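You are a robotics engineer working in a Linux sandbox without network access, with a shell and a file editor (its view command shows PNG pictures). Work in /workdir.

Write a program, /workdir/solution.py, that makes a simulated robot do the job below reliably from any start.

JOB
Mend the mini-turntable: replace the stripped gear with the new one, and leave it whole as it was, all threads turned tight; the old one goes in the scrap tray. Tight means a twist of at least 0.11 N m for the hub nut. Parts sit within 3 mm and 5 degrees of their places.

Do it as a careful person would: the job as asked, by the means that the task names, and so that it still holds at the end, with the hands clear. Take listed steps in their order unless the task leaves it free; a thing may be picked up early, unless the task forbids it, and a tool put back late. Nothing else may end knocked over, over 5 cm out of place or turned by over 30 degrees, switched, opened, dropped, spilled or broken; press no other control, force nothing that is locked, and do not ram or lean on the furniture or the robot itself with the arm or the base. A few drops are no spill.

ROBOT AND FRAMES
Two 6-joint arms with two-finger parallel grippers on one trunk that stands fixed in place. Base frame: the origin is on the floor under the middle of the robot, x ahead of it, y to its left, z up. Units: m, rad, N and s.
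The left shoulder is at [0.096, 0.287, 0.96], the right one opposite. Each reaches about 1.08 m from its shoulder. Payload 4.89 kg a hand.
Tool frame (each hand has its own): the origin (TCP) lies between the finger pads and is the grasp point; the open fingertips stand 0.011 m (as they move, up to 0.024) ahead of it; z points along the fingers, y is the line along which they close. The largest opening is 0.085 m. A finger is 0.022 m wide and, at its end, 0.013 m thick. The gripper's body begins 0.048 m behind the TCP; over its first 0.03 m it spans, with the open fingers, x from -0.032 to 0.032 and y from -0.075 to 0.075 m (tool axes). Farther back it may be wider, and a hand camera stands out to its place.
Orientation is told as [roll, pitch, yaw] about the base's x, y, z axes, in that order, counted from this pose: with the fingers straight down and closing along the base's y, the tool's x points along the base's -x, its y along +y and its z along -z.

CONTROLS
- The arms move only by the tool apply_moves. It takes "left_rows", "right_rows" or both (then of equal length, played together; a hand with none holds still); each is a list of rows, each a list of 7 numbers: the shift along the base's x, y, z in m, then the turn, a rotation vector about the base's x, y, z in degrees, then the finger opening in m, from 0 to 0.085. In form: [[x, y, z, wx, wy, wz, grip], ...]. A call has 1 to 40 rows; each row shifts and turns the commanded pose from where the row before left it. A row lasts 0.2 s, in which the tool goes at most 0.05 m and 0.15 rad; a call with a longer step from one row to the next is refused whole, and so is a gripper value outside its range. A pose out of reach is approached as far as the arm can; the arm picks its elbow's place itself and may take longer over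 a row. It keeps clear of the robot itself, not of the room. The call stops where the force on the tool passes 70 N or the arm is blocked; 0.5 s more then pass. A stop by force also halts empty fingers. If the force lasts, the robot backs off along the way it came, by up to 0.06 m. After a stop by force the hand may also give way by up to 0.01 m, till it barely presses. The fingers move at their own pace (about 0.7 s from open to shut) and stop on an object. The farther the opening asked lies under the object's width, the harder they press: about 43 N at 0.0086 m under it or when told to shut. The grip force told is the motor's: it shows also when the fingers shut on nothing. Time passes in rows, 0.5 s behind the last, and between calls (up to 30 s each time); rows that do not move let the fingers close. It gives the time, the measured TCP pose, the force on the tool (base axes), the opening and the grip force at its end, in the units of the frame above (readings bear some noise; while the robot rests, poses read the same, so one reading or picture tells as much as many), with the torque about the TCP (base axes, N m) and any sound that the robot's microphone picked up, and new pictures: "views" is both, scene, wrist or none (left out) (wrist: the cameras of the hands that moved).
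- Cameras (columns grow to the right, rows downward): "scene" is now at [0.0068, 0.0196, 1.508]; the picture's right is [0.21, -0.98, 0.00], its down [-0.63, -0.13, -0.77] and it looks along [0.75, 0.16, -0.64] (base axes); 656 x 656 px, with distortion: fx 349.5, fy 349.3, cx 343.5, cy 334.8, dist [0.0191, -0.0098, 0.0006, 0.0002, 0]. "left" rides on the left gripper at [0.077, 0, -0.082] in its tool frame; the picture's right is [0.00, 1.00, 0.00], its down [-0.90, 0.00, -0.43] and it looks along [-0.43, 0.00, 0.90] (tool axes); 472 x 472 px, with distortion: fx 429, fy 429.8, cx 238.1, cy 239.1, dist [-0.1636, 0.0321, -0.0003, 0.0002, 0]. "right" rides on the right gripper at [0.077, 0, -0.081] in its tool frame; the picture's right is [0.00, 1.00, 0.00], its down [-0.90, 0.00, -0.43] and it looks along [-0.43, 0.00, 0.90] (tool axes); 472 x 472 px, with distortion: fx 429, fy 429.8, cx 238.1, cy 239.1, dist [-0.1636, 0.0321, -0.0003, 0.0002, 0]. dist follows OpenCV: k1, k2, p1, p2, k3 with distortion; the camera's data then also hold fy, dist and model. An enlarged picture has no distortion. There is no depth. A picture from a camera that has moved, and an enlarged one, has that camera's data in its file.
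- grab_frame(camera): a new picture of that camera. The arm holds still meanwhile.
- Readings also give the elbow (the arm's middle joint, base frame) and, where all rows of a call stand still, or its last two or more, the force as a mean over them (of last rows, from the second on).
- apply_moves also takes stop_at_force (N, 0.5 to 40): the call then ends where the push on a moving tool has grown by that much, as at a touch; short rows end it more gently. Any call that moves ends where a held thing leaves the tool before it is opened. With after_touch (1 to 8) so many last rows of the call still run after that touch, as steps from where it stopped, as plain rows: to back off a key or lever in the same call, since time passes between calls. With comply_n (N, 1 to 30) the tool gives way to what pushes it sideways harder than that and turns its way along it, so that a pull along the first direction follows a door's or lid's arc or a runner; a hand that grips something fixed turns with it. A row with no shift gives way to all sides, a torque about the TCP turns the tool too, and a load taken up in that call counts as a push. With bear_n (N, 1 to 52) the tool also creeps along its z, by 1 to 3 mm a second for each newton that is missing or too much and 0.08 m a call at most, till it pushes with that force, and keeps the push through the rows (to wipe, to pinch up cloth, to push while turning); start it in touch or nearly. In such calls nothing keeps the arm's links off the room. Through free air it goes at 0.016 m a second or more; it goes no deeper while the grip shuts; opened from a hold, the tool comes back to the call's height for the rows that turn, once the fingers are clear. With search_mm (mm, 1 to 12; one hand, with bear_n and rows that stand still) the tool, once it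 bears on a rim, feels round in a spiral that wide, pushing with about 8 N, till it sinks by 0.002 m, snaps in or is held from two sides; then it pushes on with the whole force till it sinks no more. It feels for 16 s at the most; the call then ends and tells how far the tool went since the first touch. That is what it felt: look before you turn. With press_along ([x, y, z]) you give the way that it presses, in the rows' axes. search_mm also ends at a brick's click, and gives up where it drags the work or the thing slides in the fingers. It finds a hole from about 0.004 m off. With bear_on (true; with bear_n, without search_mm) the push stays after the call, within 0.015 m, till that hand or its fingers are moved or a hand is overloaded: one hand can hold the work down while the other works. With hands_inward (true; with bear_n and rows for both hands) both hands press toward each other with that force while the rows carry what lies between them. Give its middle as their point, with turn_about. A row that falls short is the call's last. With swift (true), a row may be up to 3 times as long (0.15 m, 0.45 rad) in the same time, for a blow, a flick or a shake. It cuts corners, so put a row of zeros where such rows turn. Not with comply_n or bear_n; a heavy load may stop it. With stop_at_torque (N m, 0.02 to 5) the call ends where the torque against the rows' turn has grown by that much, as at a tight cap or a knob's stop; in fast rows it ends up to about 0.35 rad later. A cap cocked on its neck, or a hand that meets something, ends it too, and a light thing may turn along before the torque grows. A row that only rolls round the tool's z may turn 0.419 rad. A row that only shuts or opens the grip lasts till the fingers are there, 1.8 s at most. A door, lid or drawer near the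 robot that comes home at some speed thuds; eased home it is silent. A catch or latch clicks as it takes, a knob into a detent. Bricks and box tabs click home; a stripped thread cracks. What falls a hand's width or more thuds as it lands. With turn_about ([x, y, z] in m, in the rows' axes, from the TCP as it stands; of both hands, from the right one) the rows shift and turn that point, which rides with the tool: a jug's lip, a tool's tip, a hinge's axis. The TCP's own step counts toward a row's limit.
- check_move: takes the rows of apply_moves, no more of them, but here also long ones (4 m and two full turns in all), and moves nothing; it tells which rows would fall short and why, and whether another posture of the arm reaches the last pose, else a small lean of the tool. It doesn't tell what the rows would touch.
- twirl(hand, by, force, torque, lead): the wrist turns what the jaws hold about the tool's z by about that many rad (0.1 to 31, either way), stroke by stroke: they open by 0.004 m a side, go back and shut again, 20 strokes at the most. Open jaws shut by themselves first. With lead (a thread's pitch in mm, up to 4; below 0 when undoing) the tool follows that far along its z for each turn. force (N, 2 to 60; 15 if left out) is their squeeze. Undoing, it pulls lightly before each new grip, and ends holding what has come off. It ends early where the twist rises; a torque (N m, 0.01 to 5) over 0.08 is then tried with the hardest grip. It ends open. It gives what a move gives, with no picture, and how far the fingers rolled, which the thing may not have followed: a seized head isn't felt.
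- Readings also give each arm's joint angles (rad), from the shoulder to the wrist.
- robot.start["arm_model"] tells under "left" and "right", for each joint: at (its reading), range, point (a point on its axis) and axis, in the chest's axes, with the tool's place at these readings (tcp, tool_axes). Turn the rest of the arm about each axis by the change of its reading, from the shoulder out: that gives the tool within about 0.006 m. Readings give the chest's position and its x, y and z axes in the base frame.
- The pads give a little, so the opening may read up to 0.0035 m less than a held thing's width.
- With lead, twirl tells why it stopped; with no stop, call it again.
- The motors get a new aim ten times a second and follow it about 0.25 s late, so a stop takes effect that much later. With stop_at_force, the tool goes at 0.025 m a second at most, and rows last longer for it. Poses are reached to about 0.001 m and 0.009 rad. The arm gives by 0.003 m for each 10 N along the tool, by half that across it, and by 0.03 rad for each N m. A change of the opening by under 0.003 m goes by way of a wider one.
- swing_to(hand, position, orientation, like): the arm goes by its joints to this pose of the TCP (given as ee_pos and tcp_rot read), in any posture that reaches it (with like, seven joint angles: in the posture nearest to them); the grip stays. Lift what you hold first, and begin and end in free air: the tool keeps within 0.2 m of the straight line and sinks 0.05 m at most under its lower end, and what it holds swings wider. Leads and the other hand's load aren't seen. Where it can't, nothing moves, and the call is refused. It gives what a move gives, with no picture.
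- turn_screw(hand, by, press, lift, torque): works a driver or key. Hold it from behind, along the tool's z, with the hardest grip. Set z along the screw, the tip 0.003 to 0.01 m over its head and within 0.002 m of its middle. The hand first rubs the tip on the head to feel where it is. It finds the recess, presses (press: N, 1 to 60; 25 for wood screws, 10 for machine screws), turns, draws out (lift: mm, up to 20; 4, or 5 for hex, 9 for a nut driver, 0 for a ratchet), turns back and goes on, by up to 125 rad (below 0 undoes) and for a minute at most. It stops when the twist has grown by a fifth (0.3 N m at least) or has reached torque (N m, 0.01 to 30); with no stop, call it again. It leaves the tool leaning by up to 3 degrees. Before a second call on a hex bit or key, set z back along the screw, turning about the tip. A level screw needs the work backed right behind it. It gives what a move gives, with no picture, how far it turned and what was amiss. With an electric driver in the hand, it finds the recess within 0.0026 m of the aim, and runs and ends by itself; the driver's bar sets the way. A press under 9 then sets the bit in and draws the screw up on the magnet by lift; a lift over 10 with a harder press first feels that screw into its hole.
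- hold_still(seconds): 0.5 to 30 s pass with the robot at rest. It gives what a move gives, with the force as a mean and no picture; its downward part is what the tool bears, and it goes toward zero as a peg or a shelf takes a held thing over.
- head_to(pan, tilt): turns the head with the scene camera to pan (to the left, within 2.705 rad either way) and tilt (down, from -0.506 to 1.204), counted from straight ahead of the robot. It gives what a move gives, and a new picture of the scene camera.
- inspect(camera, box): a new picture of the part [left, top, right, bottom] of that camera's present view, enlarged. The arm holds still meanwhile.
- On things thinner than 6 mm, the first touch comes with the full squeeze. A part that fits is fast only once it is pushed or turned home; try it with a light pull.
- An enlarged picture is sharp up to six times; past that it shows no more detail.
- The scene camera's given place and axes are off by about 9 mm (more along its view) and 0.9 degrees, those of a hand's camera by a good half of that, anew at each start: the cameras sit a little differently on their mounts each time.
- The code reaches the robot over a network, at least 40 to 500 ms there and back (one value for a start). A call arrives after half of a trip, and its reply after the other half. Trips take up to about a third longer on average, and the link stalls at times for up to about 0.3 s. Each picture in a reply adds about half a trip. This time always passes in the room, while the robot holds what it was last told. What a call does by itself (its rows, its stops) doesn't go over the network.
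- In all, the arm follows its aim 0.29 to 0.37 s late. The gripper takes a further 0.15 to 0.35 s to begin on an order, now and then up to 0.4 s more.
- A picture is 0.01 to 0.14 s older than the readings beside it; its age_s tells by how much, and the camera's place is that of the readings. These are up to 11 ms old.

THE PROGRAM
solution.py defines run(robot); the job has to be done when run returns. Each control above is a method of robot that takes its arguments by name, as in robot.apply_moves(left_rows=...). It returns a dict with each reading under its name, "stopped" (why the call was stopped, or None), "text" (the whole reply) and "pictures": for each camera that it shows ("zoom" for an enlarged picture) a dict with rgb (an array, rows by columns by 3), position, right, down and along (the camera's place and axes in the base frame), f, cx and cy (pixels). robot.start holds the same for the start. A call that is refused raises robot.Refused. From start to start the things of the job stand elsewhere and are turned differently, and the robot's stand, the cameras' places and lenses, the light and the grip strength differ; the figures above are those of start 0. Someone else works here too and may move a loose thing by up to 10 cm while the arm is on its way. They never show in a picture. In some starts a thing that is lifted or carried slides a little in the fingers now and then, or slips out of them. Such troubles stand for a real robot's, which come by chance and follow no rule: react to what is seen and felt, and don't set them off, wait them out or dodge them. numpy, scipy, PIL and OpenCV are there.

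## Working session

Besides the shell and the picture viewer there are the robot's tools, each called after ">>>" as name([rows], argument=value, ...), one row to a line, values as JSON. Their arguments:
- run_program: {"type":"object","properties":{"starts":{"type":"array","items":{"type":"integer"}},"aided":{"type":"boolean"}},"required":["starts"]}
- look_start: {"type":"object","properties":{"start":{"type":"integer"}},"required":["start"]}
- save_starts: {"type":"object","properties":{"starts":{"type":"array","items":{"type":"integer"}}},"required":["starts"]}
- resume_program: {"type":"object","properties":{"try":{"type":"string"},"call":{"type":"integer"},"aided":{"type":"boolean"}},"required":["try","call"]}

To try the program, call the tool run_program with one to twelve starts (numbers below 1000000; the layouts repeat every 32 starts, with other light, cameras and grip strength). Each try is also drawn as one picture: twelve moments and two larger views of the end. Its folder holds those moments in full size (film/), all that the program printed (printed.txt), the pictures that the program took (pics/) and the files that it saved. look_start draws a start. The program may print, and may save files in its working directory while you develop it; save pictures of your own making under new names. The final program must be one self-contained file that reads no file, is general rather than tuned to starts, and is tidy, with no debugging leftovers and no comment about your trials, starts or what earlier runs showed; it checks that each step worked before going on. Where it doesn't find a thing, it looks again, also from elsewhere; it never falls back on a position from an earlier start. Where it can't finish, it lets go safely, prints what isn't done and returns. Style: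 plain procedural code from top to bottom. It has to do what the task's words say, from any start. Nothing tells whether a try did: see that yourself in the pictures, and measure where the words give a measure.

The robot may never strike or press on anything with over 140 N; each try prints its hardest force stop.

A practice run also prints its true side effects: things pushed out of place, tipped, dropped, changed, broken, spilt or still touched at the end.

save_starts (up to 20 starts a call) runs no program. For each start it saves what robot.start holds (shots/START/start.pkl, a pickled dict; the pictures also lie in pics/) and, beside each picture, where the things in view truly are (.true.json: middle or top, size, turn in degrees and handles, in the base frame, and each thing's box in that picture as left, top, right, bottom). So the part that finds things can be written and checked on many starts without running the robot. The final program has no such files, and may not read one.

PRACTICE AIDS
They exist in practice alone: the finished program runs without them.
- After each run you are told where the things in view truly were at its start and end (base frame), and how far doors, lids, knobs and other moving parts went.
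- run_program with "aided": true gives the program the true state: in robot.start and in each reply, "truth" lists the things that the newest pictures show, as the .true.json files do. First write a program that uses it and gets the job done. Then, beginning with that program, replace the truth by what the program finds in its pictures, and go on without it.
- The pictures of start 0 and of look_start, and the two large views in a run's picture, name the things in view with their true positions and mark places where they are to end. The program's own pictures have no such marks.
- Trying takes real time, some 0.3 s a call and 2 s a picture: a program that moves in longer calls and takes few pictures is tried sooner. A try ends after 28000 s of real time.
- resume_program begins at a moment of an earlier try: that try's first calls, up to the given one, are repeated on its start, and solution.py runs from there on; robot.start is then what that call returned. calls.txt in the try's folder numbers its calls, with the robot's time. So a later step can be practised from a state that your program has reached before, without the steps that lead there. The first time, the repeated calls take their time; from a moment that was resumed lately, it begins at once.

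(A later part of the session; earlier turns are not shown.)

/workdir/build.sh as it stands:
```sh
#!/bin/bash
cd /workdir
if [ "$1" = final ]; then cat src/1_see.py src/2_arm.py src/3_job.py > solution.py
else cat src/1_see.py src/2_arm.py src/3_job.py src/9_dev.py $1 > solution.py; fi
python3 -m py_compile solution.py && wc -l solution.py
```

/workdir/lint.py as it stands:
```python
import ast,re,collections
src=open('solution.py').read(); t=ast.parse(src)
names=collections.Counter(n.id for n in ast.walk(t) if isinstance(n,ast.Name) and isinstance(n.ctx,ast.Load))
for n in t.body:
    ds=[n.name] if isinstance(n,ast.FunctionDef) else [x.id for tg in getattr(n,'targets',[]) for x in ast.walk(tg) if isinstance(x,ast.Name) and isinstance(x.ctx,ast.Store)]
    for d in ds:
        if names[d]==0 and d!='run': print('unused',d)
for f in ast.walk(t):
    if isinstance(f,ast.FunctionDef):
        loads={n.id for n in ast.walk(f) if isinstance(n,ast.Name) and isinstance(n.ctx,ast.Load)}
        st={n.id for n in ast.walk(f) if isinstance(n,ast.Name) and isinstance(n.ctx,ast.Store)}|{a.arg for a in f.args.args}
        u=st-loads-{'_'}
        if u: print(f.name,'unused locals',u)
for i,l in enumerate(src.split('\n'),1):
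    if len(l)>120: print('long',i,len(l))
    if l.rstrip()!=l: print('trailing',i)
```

```bash
cd /workdir; ls runs/044_start3 | grep -E 'cam_(19|20)[0-9].png'; cat mont.py | head -30; sed -n '/^def match_fallen/,/^def [a-z_]*(.*$/p' src/1_see.py | head -80
```

```text
cam_195.png
cam_197.png
cam_199.png
cam_203.png
cam_205.png
cam_207.png
import cv2,sys,numpy as np
def mont(files,out,cols=3,size=None):
    ims=[cv2.imread(x) if isinstance(x,str) else x for x in files]
    if size is None: size=max(i.shape[0] for i in ims)
    ims=[cv2.resize(i,(size,size),interpolation=cv2.INTER_AREA if i.shape[0]>size else cv2.INTER_CUBIC) for i in ims]
    for i,x in zip(ims,files):
        if isinstance(x,str): cv2.putText(i,x.split('/')[-1][:-4],(5,15),0,0.5,(0,0,255),1)
    while len(ims)%cols: ims.append(np.zeros_like(ims[0]))
    cv2.imwrite(out,np.vstack([np.hstack(ims[j:j+cols]) for j in range(0,len(ims),cols)]))
if __name__=='__main__':
    mont(sys.argv[4:],sys.argv[1],int(sys.argv[2]),int(sys.argv[3]))
def match_fallen(views, masks, shape, places, tilts):
    """The pose that best fits all views, with the shape's middle near one of the places, and its quality.

    Poses within the range of tilts are shaken by ever smaller steps, and the better ones are kept.
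    A part that stands is judged mostly by its edges, a toppled one by its outline.
    """
    random, toppled = np.random.default_rng(0), tilts[0] > 0
    radius, pixel = radius_of(shape), pixel_size(views[0], places[len(places) // 2])
    middle = offset(z=np.vstack(shape["solids"])[:, 2].mean())
    probes = transform(places, patch(circle(600 * radius, corners=4), 0))
    shares = np.sort([np.concatenate([sample(mask, project(view, batch)).mean(axis=1)
                                      for batch in np.array_split(probes, 50)])
                      for view, mask in zip(views, masks)], axis=0)[-2:].min(axis=0)
    if shares.max() < 0.45:
        return places[0], 0.0
    seeds = places[random.choice(np.flatnonzero(shares >= 0.45), 4000)]
    turns = random.uniform([0, tilts[0], 0], [2 * np.pi, tilts[1] * toppled, 2 * np.pi], (4000, 3))
    seeds[:, :3, :3] = Rotation.from_euler("ZYZ", turns).as_matrix()
    spread = np.array([radius / 12] * 3 + [0.3] * 3)
    edges = shape["edges"][::max(1, len(shape["edges"]) // 60)]
    for count, blur in zip((600, 300, 150, 80, 40, 20, 10, 6), np.geomspace(max(3, radius / 10 / pixel), 1.5, 8)):
        steps = random.normal(size=(len(seeds), max(5, 5000 // len(seeds)), 6)) * spread
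        steps[:, 0] = 0
        tried = np.repeat(seeds, steps.shape[1], axis=0) @ steps_to_poses(steps.reshape(-1, 6))
        poses = tried @ np.linalg.inv(middle)
        scores = outline_fit(views, [cv2.GaussianBlur(mask, (0, 0), blur) for mask in masks], shape, poses)
        by_edges = np.mean([likeness(view, edge_field(view, blur), edges, poses) for view in views], axis=0)
        scores += (0.3 if toppled else 2) * by_edges
        scores = (scores * (tilts[0] <= tilt_of(poses)) * (tilt_of(poses) <= tilts[1])).reshape(len(seeds), -1)
        seeds = tried.reshape(len(seeds), -1, 4, 4)[np.arange(len(seeds)), scores.argmax(axis=1)]
        seeds = seeds[np.argsort(-scores.max(axis=1))[:count]]
        spread = 0.6 * blur * pixel * np.array([1, 1, 1.5, 2 / radius, 2 / radius, 1.5 / radius])
    poses = seeds @ np.linalg.inv(middle)
    if toppled:
        return poses[0], outline_fit(views, masks, shape, poses[:1])[0]
    slack = [0.005, 0.005, 0.005, 0.2, 0.2, 0.2 * bool(shape["period"])]
    poses = [fit(views, shape, pose, slack, (4, 3, 2))[0] for pose in poses]
    scores = [np.median([quality(view, shape, pose) for view in views]) for pose in poses]
    return poses[np.argmax(scores)], max(scores)
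```

```bash
cd /workdir; cat src/1_see.py
```

```text
"""Replace the stripped gear of the mini-turntable.

The turntable is a stack on one spindle: gear, bridge, slip ring, platter and
hub nut. The program takes the stack apart onto the repair board, lays the old
gear in the scrap tray and builds the stack up again with the new gear.

Things are found by laying the edges of their known shapes over the pictures.
A pose is a 4 x 4 matrix in the base frame; a thing's origin is the middle of
its foot.
"""
import cv2
import numpy as np
from scipy.spatial.transform import Rotation

# ---------------------------------------------------------------------------
# Poses
# ---------------------------------------------------------------------------


def steps_to_poses(steps):
    """Poses from rows of a shift and a rotation vector."""
    steps = np.array(steps, float, ndmin=2)
    poses = np.tile(np.eye(4), (len(steps), 1, 1))
    poses[:, :3, :3] = Rotation.from_rotvec(steps[:, 3:]).as_matrix()
    poses[:, :3, 3] = steps[:, :3]
    return poses


def offset(x=0.0, y=0.0, z=0.0, roll=0.0, pitch=0.0, yaw=0.0):
    """One pose from a shift and a rotation vector."""
    return steps_to_poses([x, y, z, roll, pitch, yaw])[0]


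def step_between(start, end):
    """Shift and rotation vector from one pose to another, in base axes."""
    turn = Rotation.from_matrix(end[:3, :3] @ start[:3, :3].T)
    return np.r_[end[:3, 3] - start[:3, 3], turn.as_rotvec()]


def transform(poses, points):
    return points @ np.swapaxes(poses[..., :3, :3], -1, -2) + poses[..., None, :3, 3]


def yaw_of(pose):
    return np.arctan2(pose[1, 0] - pose[0, 1], pose[0, 0] + pose[1, 1])


def tilt_of(pose):
    return np.arccos(np.clip(pose[..., 2, 2], -1, 1))


def wrapped(angle, period=2 * np.pi):
    return (angle + period / 2) % period - period / 2


def apart(one, other):
    """Level distance between two poses."""
    return np.linalg.norm(one[:2, 3] - other[:2, 3])


# ---------------------------------------------------------------------------
# Shapes, given in mm
# ---------------------------------------------------------------------------

FAR, ANY, NEAR = -1, 0, 1  # the side of a thing on which an edge shows from above
TOPPLED = 0.9  # the tilt past which a thing no longer counts as standing


def circle(radius, x=0, y=0, corners=None):
    corners = corners or max(16, int(8 * np.sqrt(radius)))
    angles = (np.arange(corners) + 0.5) * 2 * np.pi / corners
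    reach = radius / np.cos(np.pi / corners)
    return np.c_[x + reach * np.cos(angles), y + reach * np.sin(angles)]


def rectangle(half_x, half_y, x=0, y=0):
    return np.array([[1, 1], [-1, 1], [-1, -1], [1, -1]]) * [half_x, half_y] + [x, y]


def edge(outline, height, side=ANY, spacing=6, closed=True):
    """Rows of a point, the tangent there and the side, along an outline."""
    rows = []
    for start, end in list(zip(outline, np.roll(outline, -1, axis=0)))[:None if closed else -1]:
        length = np.linalg.norm(end - start)
        count = max(1, int(length / spacing))
        for share in (np.arange(count) + 0.5) / count:
            point = start + share * (end - start)
            rows.append([*point / 1000, height / 1000, *(end - start) / length, 0, side])
    return np.array(rows)


def solid(outline, foot, top):
    """The corners of a convex prism: those of its foot, then those of its top."""
    return np.array([[*point, height] for height in (foot, top) for point in outline]) / 1000


def patch(outline, height):
    """Points at which a thing's colour is read."""
    return np.array([[*point, height] for point in outline]) / 1000


def gear_shape(colour):
    hexagon = circle(10, corners=6)
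    tooth = np.array([22 - 1.3j, 25.5, 22 + 1.3j])
    teeth = [tooth * np.exp(1j * np.radians(angle)) for angle in range(0, 360, 15)]
    return dict(
        edges=np.vstack([edge(circle(4.2), 32), edge(hexagon, 32, spacing=2),
                         edge(hexagon, 8, NEAR, spacing=3), edge(circle(21), 8)]
                        + [edge(np.c_[t.real, t.imag], 7.3, closed=False) for t in teeth]),
        solids=[solid(circle(25.5), 0, 7), solid(hexagon, 8, 32)],
        patch=patch(circle(16, corners=8), 8), colour=colour, period=np.pi / 3)


BRIDGE_OUTLINE = np.array([[58, 13.5], [34, 27], [-34, 27], [-58, 13.5],
                           [-58, -13.5], [-34, -27], [34, -27], [58, -13.5]])

# colour: ranges of hue (degrees), saturation and value; a pale thing takes any hue from the light.
# period: the turn after which the shape looks the same, 0 if it is round.
SHAPES = {
    "old gear": gear_shape([(-180, 180), (0, 0.55), (0.15, 1)]),
    "new gear": gear_shape([(9, 42), (0.45, 1), (0.15, 1)]),
    "bridge": dict(
        edges=np.vstack([edge(BRIDGE_OUTLINE, 6, FAR, 4), edge(BRIDGE_OUTLINE, 0, NEAR, 4),
                         edge(circle(12.6), 6, NEAR)]),
        solids=[solid(BRIDGE_OUTLINE, 0, 6)],
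        patch=patch(np.vstack([rectangle(22, 18), rectangle(38, 12)]), 6),
        colour=[(-180, 180), (0, 0.5), (0, 0.45)], period=np.pi),
    "ring": dict(
        edges=np.vstack([edge(circle(27), 8, FAR), edge(circle(27), 0, NEAR), edge(circle(12.4), 8)]),
        solids=[solid(circle(27), 0, 8)],
        patch=patch(circle(20, corners=8), 8), colour=[(95, 170), (0.25, 1), (0.05, 1)], period=0),
    "platter": dict(
        edges=np.vstack([edge(circle(74.7), 5.2, FAR), edge(circle(75), 5, NEAR),
                         edge(circle(20), 5.8, NEAR), edge(circle(4.2), 21.6)]),
        solids=[solid(circle(75), 0, 5), solid(circle(20), 5, 21.5)],
        patch=patch(circle(55, corners=8), 5), colour=[(-180, 180), (0, 0.25), (0.3, 1)], period=0),
    "nut": dict(
        edges=np.vstack([edge(circle(11.8, corners=40), 13.5, FAR), edge(circle(11.8, corners=12), 2, NEAR),
                         edge(circle(3.3, corners=20), 14)]),
        solids=[solid(circle(12), 3.5, 14), solid(circle(6), 0, 3.5)],
        patch=patch(circle(7.5, corners=8), 14), colour=[(25, 65), (0.25, 1), (0.05, 1)], period=0),
    "tray": dict(
        edges=np.vstack([edge(rectangle(49, 44.5), 21.5, FAR), edge(rectangle(49, 44.5), 1, NEAR)]),
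        solids=[solid(rectangle(50, 45), 0, 4)] + [solid(wall, 4, 22) for side in (-1, 1) for wall in (
            rectangle(2, 45, x=48 * side), rectangle(50, 2, y=43 * side))],
        patch=patch(circle(35, corners=8), 10), colour=[(-20, 14), (0.35, 1), (0.12, 1)], period=np.pi),
    "base": dict(
        edges=np.vstack([edge(circle(71.9), 5.8, NEAR), edge(circle(67), 18.8, FAR)]),
        solids=[solid(circle(67), 6, 19), solid(circle(4), 25, 84), solid(circle(5, x=48), 19, 47),
                solid(circle(5, x=-48), 19, 47), solid(circle(12, y=36), 19, 33)],
        patch=patch(circle(58, corners=8), 19), colour=[(-180, 180), (0, 0.25), (0.3, 1)], period=0),
    "frame": dict(
        edges=np.vstack([edge(rectangle(84.3, 84.3), 7.8, FAR), edge(rectangle(83.9, 83.9), 5.8, NEAR)]),
        solids=[solid(rectangle(84, 84), 0, 8)],
        patch=patch(np.vstack([rectangle(80, 80), rectangle(80, 60)]), 8),
        colour=[(5, 60), (0.15, 0.9), (0.05, 1)], period=np.pi / 2),
}

NUT_NECK = edge(circle(6, corners=24), 12)  # it shows only where the nut lies upside down

# The frame's x runs along the board, its y toward the board's back edge.
BOARD_OUTLINE = rectangle(340, 150, y=-20)
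BOARD = solid(BOARD_OUTLINE, -25, 0)

# The foot of each part of the stack over the board, in m, from the top down.
SEATS = {"nut": 0.072, "platter": 0.0498, "ring": 0.042, "bridge": 0.036, "old gear": 0.025, "new gear": 0.025}


def seated_edges(name):
    return SHAPES[name]["edges"] + [0, 0, SEATS[name], 0, 0, 0, 0]


# The whole turntable from afar, its round top from near, and the board under it.
SHAPES["turntable"] = dict(
    SHAPES["platter"], edges=np.vstack([edge(circle(75), 53), edge(rectangle(84, 84), 4, spacing=12)]),
    solids=[solid(circle(75), 50, 55)], patch=patch(circle(55, corners=8), 55), period=np.pi / 2)
SHAPES["top"] = dict(
    SHAPES["nut"], edges=np.vstack([seated_edges("platter")[:-51], seated_edges("nut")]),
    solids=[solid(circle(12), 72, 86)], patch=patch(circle(7.5, corners=8), 86))
SHAPES["board"] = dict(
    SHAPES["turntable"], edges=np.vstack([SHAPES["turntable"]["edges"], edge(BOARD_OUTLINE, 0, spacing=15)]),
    period=2 * np.pi)


def finger_solids(opening):
    """The fingers and their links in the hand's frame: x is the heading, z points up the arm."""
    half = 500 * opening
    tips = [solid(rectangle(11, 6.5, y=side * (half + 6.5)), half * half / 160 - 24, 25) for side in (-1, 1)]
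    return tips + [solid(rectangle(15, 18, y=side * (half + 19)), 16, 48) for side in (-1, 1)]


# The gripper's body, its camera, and the wrist, which hangs low where the hand leans far.
HAND_BODY = [solid(rectangle(34, 75), 48, 80), solid(circle(45, corners=8), 80, 150),
             solid(rectangle(22, 25, x=-77), 65, 110), solid(rectangle(20, 190, x=120), 210, 280)]


# ---------------------------------------------------------------------------
# Pictures
# ---------------------------------------------------------------------------


def camera_pose(picture):
    pose = offset(*picture["position"])
    axes = np.column_stack([picture[key] for key in ("right", "down", "along")])
    pose[:3, :3] = Rotation.from_matrix(axes).as_matrix()
    return pose


def make_view(picture, frame):
    """A picture made ready for matching; frame is the pose of its camera."""
    smooth = cv2.GaussianBlur(np.float32(picture["rgb"]), (0, 0), 0.7)
    hsv = cv2.cvtColor(smooth / 255, cv2.COLOR_RGB2HSV)
    hsv[..., 0] = wrapped(hsv[..., 0], 360)
    return dict(
        frame=frame, smooth=smooth, hsv=hsv,
        focal=np.array([picture["f"], picture.get("fy", picture["f"])]),
        centre=np.array([picture["cx"], picture["cy"]]), dist=picture.get("dist", np.zeros(5)),
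        clear=np.pad(np.ones(np.array(smooth.shape[:2]) - 6, np.float32), 3))


def project(view, points):
    """Pixels of points in the base frame."""
    local = (points - view["frame"][:3, 3]) @ view["frame"][:3, :3]
    depth = np.maximum(local[..., 2], 0.005)
    x, y = local[..., 0] / depth, local[..., 1] / depth
    k1, k2, p1, p2, k3 = view["dist"]
    square = np.minimum(x * x + y * y, 2.5)
    gain = 1 + square * (k1 + square * (k2 + square * k3))
    return view["centre"] + view["focal"] * np.stack([
        x * gain + 2 * p1 * x * y + p2 * (square + 2 * x * x),
        y * gain + 2 * p2 * x * y + p1 * (square + 2 * y * y)], axis=-1)


def sample(image, pixels):
    """The image's values at a table of pixels; zero outside it."""
    if pixels.size == 0:
        return np.zeros(pixels.shape[:2] + image.shape[2:])
    return cv2.remap(image, np.float32(np.clip(pixels, -9, 9999)), None, cv2.INTER_LINEAR)


def covered(view, solids):
    """The view with the parts of it that these solids hide struck out."""
    clear = view["clear"].copy()
    for corners in solids:
        hull = cv2.convexHull(np.int32(np.round(np.clip(project(view, corners), -9999, 9999))))
        cv2.fillConvexPoly(clear, hull, 0)
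        cv2.polylines(clear, [hull], True, 0, 3)
    return dict(view, clear=clear)


def trace(view, edges, poses):
    """Pixels and directions of the edges at each pose, and whether they show."""
    points = transform(poses, edges[:, :3])
    turns = np.swapaxes(poses[:, :3, :3], 1, 2)
    pixels = project(view, points)
    along = project(view, points + 0.0005 * edges[:, 3:6] @ turns) - pixels
    along /= np.linalg.norm(along, axis=-1, keepdims=True) + 1e-9
    to_camera = view["frame"][:3, 3] - points
    outward = np.cross(edges[:, 3:6], [0, 0, 1]) @ turns
    facing = (outward * to_camera).sum(axis=-1) * (poses[:, None, :3, 2] * to_camera).sum(axis=-1)
    return pixels, along, (facing * edges[:, 6] >= 0) & (sample(view["clear"], pixels) > 0.9)


def open_edges(view, shape, pose):
    """The edges of a shape that its own higher solids do not hide."""
    edges = shape["edges"]
    pixels = project(view, transform(pose, edges[:, :3]))[None]
    keep = np.ones(len(edges), bool)
    for corners in shape["solids"]:
        hidden = sample(covered(view, [transform(pose, corners)])["clear"], pixels)[0] < 0.9
        lower = edges[:, 2] < corners[:, 2].max() - 0.002
        own_foot = (edges[:, 6] == NEAR) & (edges[:, 2] >= corners[:, 2].min() - 0.0001)
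        keep &= ~(hidden & lower & ~own_foot)
    return edges[keep]


def edge_field(view, blur):
    """How strongly, and in which direction, an edge runs near each pixel."""
    image = np.log(view["smooth"] + 25)
    across, down = cv2.Sobel(image, -1, 1, 0) / 8, cv2.Sobel(image, -1, 0, 1) / 8
    tensor = np.dstack([(down * down - across * across).sum(axis=2), (-2 * across * down).sum(axis=2),
                        (down * down + across * across).sum(axis=2)])
    tensor = cv2.GaussianBlur(tensor, (0, 0), blur)
    return tensor[..., :2] / (tensor[..., 2:] + 0.002 / blur)


def likeness(view, field, edges, poses):
    """From 0 to 1: how well the edges lie on those of the picture at each pose."""
    pixels, along, shows = trace(view, edges, poses)
    found = sample(field, pixels)
    agree = (found[..., 0] * (along[..., 0] ** 2 - along[..., 1] ** 2)
             + found[..., 1] * 2 * along[..., 0] * along[..., 1])
    return (agree * shows).sum(axis=1) / np.maximum(shows.sum(axis=1), 0.3 * len(edges))


def colour_mask(view, colour):
    """1 where the view has this colour, else 0."""
    low, high = np.array(colour, float).T
    return np.float32(cv2.inRange(view["hsv"], low, high) > 0) * view["clear"]


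def colours_at(view, shape, pose):
    """Ranges round the colour that a thing has in this light: narrow ones, and wider ones for its shaded sides."""
    pixels = project(view, transform(pose[None], shape["patch"]))
    hue, saturation, _ = np.median(sample(view["hsv"], pixels)[0], axis=0)
    spread = 4 + 6 * saturation
    return [[(hue - k * spread, hue + k * spread), (saturation * 0.68, saturation * 1.35 ** k), (0.05, 1)]
            for k in (1, 2.5)]


def colour_share(view, shape, poses):
    """The share of the shape's patch that has the shape's colour at each pose."""
    mask, shares = colour_mask(view, shape["colour"]), []
    for first in range(0, len(poses), 20000):
        pixels = project(view, transform(poses[first:first + 20000], shape["patch"]))
        shares.append(sample(mask, pixels).sum(axis=1) / np.maximum(sample(view["clear"], pixels).sum(axis=1), 3))
    return np.concatenate(shares)


def ranked(view, edges, poses, blur):
    """The poses in the order of their likeness, the best first."""
    field = edge_field(view, blur)
    scores = [likeness(view, field, edges, poses[first:first + 2000]) for first in range(0, len(poses), 2000)]
    return poses[np.argsort(-np.concatenate(scores))]


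def grid(pose, **axes):
    """Poses round a pose; each named axis is given as (span to either side, step)."""
    ranges = []
    for name in ("x", "y", "z", "roll", "pitch", "yaw"):
        span, step = axes.get(name, (0, 1))
        ranges.append(step * np.arange(-round(span / step), round(span / step) + 1))
    return pose @ steps_to_poses(np.stack(np.meshgrid(*ranges), axis=-1).reshape(-1, 6))


def nearest_edges(view, edges, pose, width):
    """For the edges that show: their points, the picture's edge beside each, and its normal."""
    pixels, along, shows = (values[0] for values in trace(view, edges, pose[None]))
    normals = along[:, ::-1] * [1, -1]
    shifts = np.arange(-width - 1, width + 1.01, 0.5)
    lines = pixels[:, None] + shifts[:, None] * normals[:, None]
    profile = np.mean([sample(view["smooth"], lines + k * along[:, None]) for k in (-1, 0, 1)], axis=0)
    slope = np.linalg.norm(profile[:, 2:] - profile[:, :-2], axis=2)
    before, middle, after, shifts = slope[:, :-2], slope[:, 1:-1], slope[:, 2:], shifts[2:-2]
    weight = middle * (middle >= before) * (middle >= after) * np.exp(-(shifts / width) ** 2)
    weight *= sample(view["clear"], lines[:, 2:-2]) > 0.9
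    best = np.arange(len(edges)), weight.argmax(axis=1)
    bend = np.minimum(before[best] - 2 * middle[best] + after[best], -1e-6)
    shift = shifts[best[1]] + 0.25 * (before[best] - after[best]) / bend
    good = shows & (weight[best] > 3)
    return edges[good, :3], (pixels + shift[:, None] * normals)[good], normals[good]


def fit(views, shape, pose, slack, widths, mount_slack=(0,) * 6, seeds=None):
    """Fit a shape's pose, and with mount_slack the camera's mount, to the views.

    A slack is the likely error along x, y, z and round them; 0 keeps that value.
    Edges are sought within each width in turn (pixels), at first round the seeds,
    which are poses as each view alone shows them.
    Gives the pose, the mount's correction and the median miss in pixels.
    """
    slack = np.r_[slack, mount_slack].astype(float)
    free = np.flatnonzero(slack)
    change = np.zeros(12)
    seeds = seeds or [pose] * len(views)
    edges = [open_edges(view, shape, seed) for view, seed in zip(views, seeds)]

    def applied(values):
        move, mount = steps_to_poses(values.reshape(2, 6))
        return pose @ move, [dict(view, frame=view["frame"] @ mount) for view in views]

    def misses(values):
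        moved, turned = applied(values)
        return np.concatenate([((project(view, transform(moved, points)) - pixels) * normals).sum(axis=1)
                               for view, (points, pixels, normals) in zip(turned, matches)])

    for width in widths:
        matches = [nearest_edges(*triple, width) for triple in zip(applied(change)[1], edges, seeds)]
        if sum(len(points) for points, _, _ in matches) < 8:
            return pose, np.eye(4), np.inf
        for _ in range(5):
            miss = misses(change)
            slopes = np.column_stack([(misses(change + 1e-6 * np.eye(12)[k]) - miss) / 1e-6 for k in free])
            weighted = slopes.T / (1 + (miss / max(0.4, 1.5 * np.median(abs(miss)))) ** 2)
            change[free] -= np.linalg.solve(weighted @ slopes + np.diag(slack[free] ** -2),
                                            weighted @ miss + change[free] / slack[free] ** 2)
        seeds = [applied(change)[0]] * len(views)
    return seeds[0], offset(*change[6:]), np.median(abs(misses(change)))


def pixel_size(view, pose):
    return np.linalg.norm(pose[:3, 3] - view["frame"][:3, 3]) / view["focal"][0]


def radius_of(shape):
    return np.linalg.norm(shape["edges"][:, :2], axis=1).max()


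def quality(view, shape, pose):
    """The likeness at this pose, or 0 where the colour is not the shape's."""
    edges = open_edges(view, shape, pose)
    if len(edges) < 12 or colour_share(view, shape, pose[None])[0] < 0.5:
        return 0.0
    return likeness(view, edge_field(view, 0.8), edges, pose[None])[0]


def match_near(view, shape, guess, span=0.004, turn=0.15, rise=0.0):
    """The pose near a guess at which the shape fits best, and its quality.

    It may shift by span and turn by turn in its own plane, and leave that plane by rise.
    """
    edges = open_edges(view, shape, guess)
    if len(edges) < 12:
        return guess, 0.0
    pixel = pixel_size(view, guess)
    swell = rise * radius_of(shape) / (pixel * pixel * view["focal"][0])
    step = (2 + swell / 2) * pixel
    turn = min(turn, shape["period"] / 2)
    poses = grid(guess, x=(span, step), y=(span, step), yaw=(turn, np.radians(2.5)))
    pose = fit([view], shape, ranked(view, edges, poses, 1.2 + swell / 2)[0],
               [0.005, 0.005, rise, 0, 0, turn], (round(3 + 1.5 * swell), round(2 + swell / 2), 2))[0]
    return pose, quality(view, shape, pose)


def match_wide(view, shape, centre, span, rise=0.0, allowed=None):
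    """The best level pose of the shape in a wide square, and its quality."""
    pixel = pixel_size(view, centre)
    step = max(radius_of(shape) / 16, 0.002, 2.5 * pixel)
    places = grid(centre, x=(span, step), y=(span, step))
    places = places[colour_share(view, shape, places) > 0.2]
    if allowed and len(places):
        places = places[allowed(places)]
    turns = grid(np.eye(4), yaw=(shape["period"] / 2, np.radians(10)))
    poses = (places[:, None] @ turns).reshape(-1, 4, 4)
    if len(poses):
        poses = poses[colour_share(view, shape, poses) >= 0.5]
    if len(poses):
        poses = ranked(view, shape["edges"][::2], poses, 0.6 * step / pixel)
    best = centre, 0.0
    for _ in range(4):
        if len(poses):
            best = max(best, match_near(view, shape, poses[0], step, np.pi / 6, rise), key=lambda pair: pair[1])
            poses = poses[np.linalg.norm(poses[:, :2, 3] - poses[0, :2, 3], axis=1) > 0.02]
    return best


def silhouette(view, colour):
    """The colour mask with its highlights: gaps are closed, and small burnt-out spots beside it are added."""
    disc = cv2.getStructuringElement(cv2.MORPH_ELLIPSE, (13, 13))
    mask = colour_mask(view, colour)
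    _, spots = cv2.connectedComponents(np.uint8(view["smooth"][..., 0] > 250))
    areas, touching = (np.bincount(spots.ravel(), weights) for weights in (None, cv2.dilate(mask, disc).ravel()))
    highlights = ((areas < 7000) & (touching > 0.1 * areas))[spots] * view["clear"]
    return cv2.morphologyEx(np.maximum(mask, highlights), cv2.MORPH_CLOSE, disc)


def outline_fit(views, masks, shape, poses):
    """Up to 1: how well the shape's outline at each pose parts its colour from the rest of the views."""
    rims = [np.split(corners, 2) for corners in shape["solids"]]
    rims = [(rim[::max(1, len(rim) // 12)], np.vstack(pair).mean(axis=0)) for pair in rims for rim in pair]
    corners = np.vstack([rim for rim, _ in rims])
    core = np.vstack([0.85 * rim + 0.15 * middle for rim, middle in rims])
    directions = circle(1)
    inside, outside, seen = 0, 0, 0
    for view, mask in zip(views, masks):
        pixels = project(view, transform(poses, corners))
        outline = pixels[np.arange(len(poses))[:, None], (pixels @ directions.T).argmax(axis=1)] + directions
        sides = np.roll(outline, -1, axis=1) - outline
        lengths = np.linalg.norm(sides, axis=2)
        beyond = sum(sample(mask, outline + share * sides) for share in (0.17, 0.5, 0.83)) / 3
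        outside += (beyond * lengths).sum(axis=1) / lengths.sum(axis=1)
        pixels = project(view, transform(poses, core))
        inside += sample(mask, pixels).mean(axis=1)
        seen += sample(view["clear"], pixels).mean(axis=1)
    return (inside - outside) / np.maximum(seen, 0.6 * len(views))


def match_fallen(views, masks, shape, places, tilts):
    """The pose that best fits all views, with the shape's middle near one of the places, and its quality.

    Poses within the range of tilts are shaken by ever smaller steps, and the better ones are kept.
    A part that stands is judged mostly by its edges, a toppled one by its outline.
    """
    random, toppled = np.random.default_rng(0), tilts[0] > 0
    radius, pixel = radius_of(shape), pixel_size(views[0], places[len(places) // 2])
    middle = offset(z=np.vstack(shape["solids"])[:, 2].mean())
    probes = transform(places, patch(circle(600 * radius, corners=4), 0))
    shares = np.sort([np.concatenate([sample(mask, project(view, batch)).mean(axis=1)
                                      for batch in np.array_split(probes, 50)])
                      for view, mask in zip(views, masks)], axis=0)[-2:].min(axis=0)
    if shares.max() < 0.45:
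        return places[0], 0.0
    seeds = places[random.choice(np.flatnonzero(shares >= 0.45), 4000)]
    turns = random.uniform([0, tilts[0], 0], [2 * np.pi, tilts[1] * toppled, 2 * np.pi], (4000, 3))
    seeds[:, :3, :3] = Rotation.from_euler("ZYZ", turns).as_matrix()
    spread = np.array([radius / 12] * 3 + [0.3] * 3)
    edges = shape["edges"][::max(1, len(shape["edges"]) // 60)]
    for count, blur in zip((600, 300, 150, 80, 40, 20, 10, 6), np.geomspace(max(3, radius / 10 / pixel), 1.5, 8)):
        steps = random.normal(size=(len(seeds), max(5, 5000 // len(seeds)), 6)) * spread
        steps[:, 0] = 0
        tried = np.repeat(seeds, steps.shape[1], axis=0) @ steps_to_poses(steps.reshape(-1, 6))
        poses = tried @ np.linalg.inv(middle)
        scores = outline_fit(views, [cv2.GaussianBlur(mask, (0, 0), blur) for mask in masks], shape, poses)
        by_edges = np.mean([likeness(view, edge_field(view, blur), edges, poses) for view in views], axis=0)
        scores += (0.3 if toppled else 2) * by_edges
        scores = (scores * (tilts[0] <= tilt_of(poses)) * (tilt_of(poses) <= tilts[1])).reshape(len(seeds), -1)
        seeds = tried.reshape(len(seeds), -1, 4, 4)[np.arange(len(seeds)), scores.argmax(axis=1)]
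        seeds = seeds[np.argsort(-scores.max(axis=1))[:count]]
        spread = 0.6 * blur * pixel * np.array([1, 1, 1.5, 2 / radius, 2 / radius, 1.5 / radius])
    poses = seeds @ np.linalg.inv(middle)
    if toppled:
        return poses[0], outline_fit(views, masks, shape, poses[:1])[0]
    slack = [0.005, 0.005, 0.005, 0.2, 0.2, 0.2 * bool(shape["period"])]
    poses = [fit(views, shape, pose, slack, (4, 3, 2))[0] for pose in poses]
    scores = [np.median([quality(view, shape, pose) for view in views]) for pose in poses]
    return poses[np.argmax(scores)], max(scores)
```

```bash
cd /workdir; python3 mont.py m_a.png 3 472 runs/044_start3/cam_{195,197,199}.png; cat t_common.py | head -60; cat t_rim.py | head -40
```

```text
import json,time,glob,pickle,sys,os,re
for _f in ('1_see','2_arm','3_job'): exec(open('/workdir/src/%s.py'%_f).read())
from mont import mont
def cam(run,n):
    """view, truth, job of a saved dev picture"""
    pic,truth,job=pickle.load(open(f'/workdir/runs/{run}/cam_{n:03d}.pkl','rb')); tool,mount,op=np.load(f'/workdir/runs/{run}/cam_{n:03d}.npy')
    pic['rgb']=cv2.imread(f'/workdir/runs/{run}/cam_{n:03d}.png')[:,:,::-1].copy()
    v=covered(make_view(pic,tool@mount),[transform(tool,c) for c in finger_solids(op[0,0])]); v['tool']=tool
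    return v,{t['name']:t for t in truth or []},job
def cams_after(run,c,k=3):
    return [n for n in sorted(int(re.search(r'cam_(\d+)',f).group(1)) for f in glob.glob(f'/workdir/runs/{run}/cam_*.png')) if n>c][:k]
def show(v,items,z=2,text=''):
    im=np.uint8(v['smooth'][:,:,::-1]*(0.65+0.35*v['clear'][...,None])); im[...,2]+=np.uint8(30*(1-v['clear']))
    im=cv2.resize(im,None,fx=z,fy=z,interpolation=cv2.INTER_CUBIC)
    for sh,pose in items:
        for c in sh['solids']:
            cv2.polylines(im,[cv2.convexHull(np.int32((project(v,transform(pose,c))+.5)*z))],True,(255,0,255),1)
    cv2.putText(im,text,(5,25),0,0.8,(0,0,255),2)
    return im
def fmt(p): return '(%.1f %.1f %.1f) yaw %.1f tilt %.1f'%(*(p[:3,3]*1000),np.degrees(yaw_of(p)),np.degrees(np.arccos(np.clip(p[2,2],-1,1))))
from t_common import *
j=cam('041_start26',cams_after('041_start26',110,1)[0])[2]; j['things']['bridge']=j['lost at']; j['misses']=[]
h,p=choose_grip(j,'bridge','board'); print(h,fmt(p),jaws_for('bridge',j['things']['bridge'],j['things']['bridge']@p), room_at(j,'bridge',j['things']['bridge'],j['things']['bridge']@p))
P=transform(p,np.vstack(finger_solids(0.026)[:2])); print((P[P[:,2]<0.012]*1000).round(1))
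```

View /workdir/m_a.png

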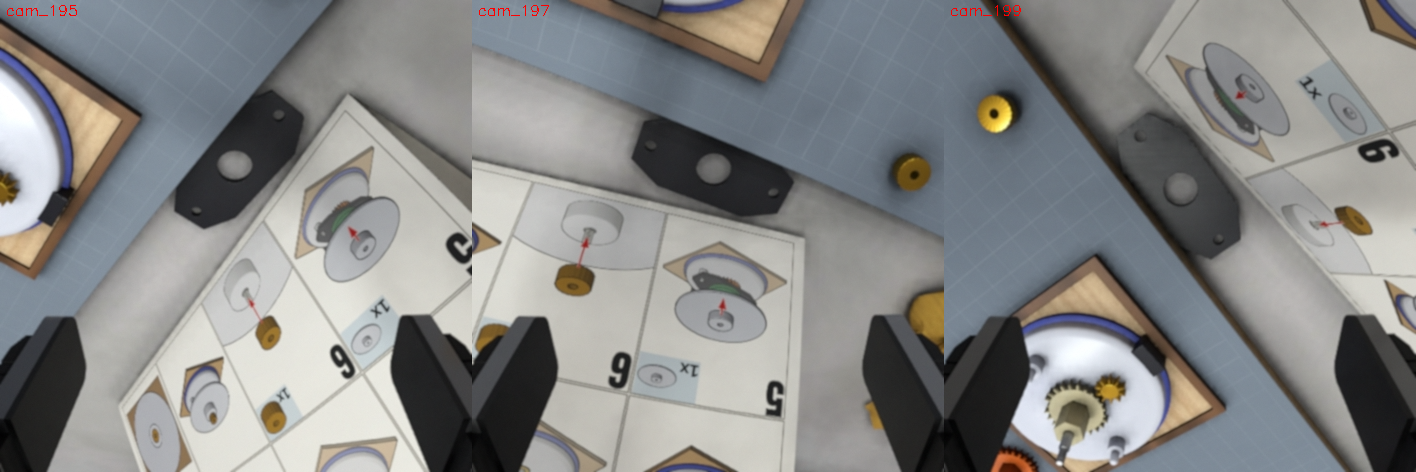

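```bash
cd /workdir; cp -r src src_bak10; ./build.sh final; python3 lint.py; cp solution.py solution_v045.py; cat src/2_arm.py
```

```text
1686 solution.py


# ---------------------------------------------------------------------------
# Moving the arms
# ---------------------------------------------------------------------------
# All that is known is kept in the dict "job"; new_job tells what it holds.
# A step that does not work raises RuntimeError.

HANDS = ("left", "right")
WIDE_OPEN = 0.085
TRAVEL_HEIGHT = 0.14  # of the empty hand's TCP over the board
JOINT_MARGIN = 0.17
EASY_REACH = 0.68  # from the arm's root: there the hand can lean to any side


def command(job, control, **arguments):
    """Run one of the robot's controls and keep its readings."""
    try:
        reply = getattr(job["robot"], control)(**arguments)
    except job["robot"].Refused as refusal:
        raise RuntimeError(str(refusal)) from refusal
    job["readings"].update(reply)
    return reply


def reading(job, name):
    return job["readings"][f"{job['hand']}_{name}"]


def hand_pose(job):
    """The hand's pose; with no turn, the fingers point down and the camera looks along x."""
    pose = offset(*reading(job, "ee_pos"))
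    pose[:3, :3] = Rotation.from_euler("xyz", reading(job, "tcp_rot")).as_matrix()
    return pose


def raised(pose, height):
    return offset(z=height) @ pose


def arm_root(job, hand):
    return job["chest"] @ offset(*job["arms"][hand]["point"][0])


def bearing(job, hand, pose):
    """The direction from the arm's root to a pose."""
    x, y = pose[:2, 3] - arm_root(job, hand)[:2, 3]
    return np.arctan2(y, x)


def joints_for(job, hand, goal):
    """The joint angles that put the hand at a pose, or None if it is out of reach."""
    arm = job["arms"][hand]
    points, axes, at = (np.array(arm[key]) for key in ("point", "axis", "at"))
    low, high = np.array(arm["range"]).T
    home = offset(*arm["tcp"])
    home[:3, :3] = np.array(arm["tool_axes"]).T * [-1, 1, -1]
    swing = wrapped(bearing(job, hand, goal) - bearing(job, hand, job["chest"] @ home))
    goal = np.linalg.inv(job["chest"]) @ goal
    angles = at.copy()
    angles[0] += swing * axes[0, 2]
    angles[-1] += wrapped(yaw_of(goal) - yaw_of(home) - swing) * axes[-1, 2]
    for _ in range(20):
        chain, lines = np.eye(4), []
        for point, axis, turn in zip(points, axes, angles - at):
            lines.append([chain[:3, :3] @ point + chain[:3, 3], chain[:3, :3] @ axis])
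            link = np.eye(4)
            link[:3, :3] = cv2.Rodrigues(axis * turn)[0]
            link[:3, 3] = point - link[:3, :3] @ point
            chain = chain @ link
        reached, lines = chain @ home, np.array(lines)
        miss = step_between(reached, goal)
        if np.linalg.norm(miss) < 0.0005:
            angles[-1] = wrapped(angles[-1])
            return angles if low[-1] + JOINT_MARGIN < angles[-1] < high[-1] - JOINT_MARGIN else None
        slopes = np.c_[np.cross(lines[:, 1], reached[:3, 3] - lines[:, 0]), lines[:, 1]]
        step = slopes @ np.linalg.solve(slopes.T @ slopes + 1e-4 * np.eye(6), miss)
        angles += step / max(1, 2.5 * abs(step).max())
        margin = np.minimum(JOINT_MARGIN, (high - low) / 2)
        angles[:-1] = np.clip(angles, low + margin, high - margin)[:-1]
    return None


def can_reach(job, hand, *poses):
    return all(joints_for(job, hand, pose) is not None for pose in poses)


def holding(job, width):
    return abs(reading(job, "grip_width") - width) < 0.004


def way_to(job, goal, length):
    """The poses along a straight line to a pose, turning the way that the wrist can."""
    hand, start = job["hand"], job["aim"]
    turn = wrapped(yaw_of(goal) - yaw_of(start))
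    angles = joints_for(job, hand, goal)
    if angles is not None:
        uprights = np.array(job["arms"][hand]["axis"])[[0, -1], 2]
        by_joints = (angles - reading(job, "joint angles"))[[0, -1]] @ uprights
        turn = by_joints + wrapped(turn - by_joints)
    first, last = (step_between(np.eye(4), offset(yaw=-yaw_of(pose)) @ pose)[3:] for pose in (start, goal))
    shift = goal[:3, 3] - start[:3, 3]
    count = int(max(np.linalg.norm(shift) / length, np.hypot(turn, np.linalg.norm(last - first)) / 0.13)) + 1
    return [offset(*start[:3, 3] + share * shift, yaw=yaw_of(start) + share * turn)
            @ offset(0, 0, 0, *first + share * (last - first)) for share in np.arange(1, count + 1) / count]


def follow(job, way, **options):
    """Move the hand through these poses. Gives why the move was stopped, or None."""
    poses = [job["aim"], *way, way[-1]]
    steps = [step_between(one, other) for one, other in zip(poses, poses[1:])]
    rows = [np.r_[step[:3], np.degrees(step[3:]), job["grip"]].round(6).tolist() for step in steps]
    for first in range(0, len(rows), 40):
        stopped = command(job, "apply_moves", **{job["hand"] + "_rows": rows[first:first + 40]}, **options)["stopped"]
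        job["aim"] = hand_pose(job)
        if job["held"] and ("left the tool" in str(stopped) or not holding(job, job["width"])):
            job["lost at"], job["held"] = hand_pose(job) @ job["hold"], None
            raise RuntimeError("it slipped out of the fingers")
        if stopped:
            return stopped
    # A miss is part drift and part jitter of the joints, so half of it is believed.
    job["aim"] = offset(*0.5 * step_between(way[-1], hand_pose(job))[:3]) @ way[-1]
    return None


def set_grip(job, opening):
    job["grip"] = opening
    follow(job, [job["aim"]])


def go_to(job, goal, within=0.002):
    """Move through free air, and correct a miss of more than within."""
    for _ in range(3):
        stopped = follow(job, way_to(job, goal, 0.04))
        if stopped:
            raise RuntimeError(stopped)
        miss = abs(step_between(goal, hand_pose(job)))
        if miss[3:].max() > 0.012:
            job["aim"] = hand_pose(job)
        elif miss[:3].max() < within:
            return
    if miss[:3].max() > 0.003 or miss[3:].max() > 0.03:
        raise RuntimeError("the hand did not get to its place")


def feel_to(job, goal, force, length=0.005):
    """Go straight to a pose, but stop at a touch. Gives how far short of it the hand was stopped."""
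    if follow(job, way_to(job, goal, length), stop_at_force=force):
        return np.linalg.norm(step_between(goal, hand_pose(job))[:3])
    return 0.0


def legs_to(job, goal):
    """The poses on the way to a goal. The hand cannot turn at arm's length, so it turns first or is drawn in."""
    hand, start = job["hand"], job["aim"]
    if can_reach(job, hand, *way_to(job, goal, 0.04)):
        return [goal]
    turned = offset(*(start - goal)[:3, 3]) @ goal
    if can_reach(job, hand, *way_to(job, turned, 0.04)):
        return [turned, goal]
    drawn_in = []
    for pose in (start, goal):
        outward = pose[:2, 3] - arm_root(job, hand)[:2, 3]
        drawn_in.append(offset(*outward * min(0, EASY_REACH / np.linalg.norm(outward) - 1)) @ pose)
    return drawn_in + [goal]


def travel_to(job, goal):
    """Move the empty hand high over the board."""
    for leg in legs_to(job, goal):
        go_to(job, leg)


def above(tool, height):
    """A pose over another in the plane of the pads, from which the fingers pass by a part's sides."""
    up = np.array([0, 0, 1]) - tool[2, 1] * tool[:3, 1]
    return offset(*height * up / np.linalg.norm(up)) @ tool


def hover_over(job, tool):
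    """Where the hand waits and looks before it comes down to a pose."""
    back = max(0.04, (job["level"] + TRAVEL_HEIGHT - tool[2, 3] - 0.03) / tool[2, 2])
    return above(tool, 0.03) @ offset(z=back)


def back_away(job):
    """Take the open hand off a part and up to where it can travel."""
    tool = job["aim"]
    if tool[2, 3] < job["level"] + TRAVEL_HEIGHT - 0.005:
        go_to(job, above(tool, 0.03), 0.003)
        go_to(job, hover_over(job, tool))


def park(job):
    """Take the hand at work away to the front of its own arm's root."""
    travel_to(job, arm_root(job, job["hand"]) @ offset(x=0.38, z=0.17))


def take_up(job, hand):
    """Make this the hand at work."""
    job["hand"], job["grip"] = hand, WIDE_OPEN
    job["aim"] = hand_pose(job)


def use_hand(job, hand):
    if hand != job["hand"]:
        park(job)
        take_up(job, hand)
```

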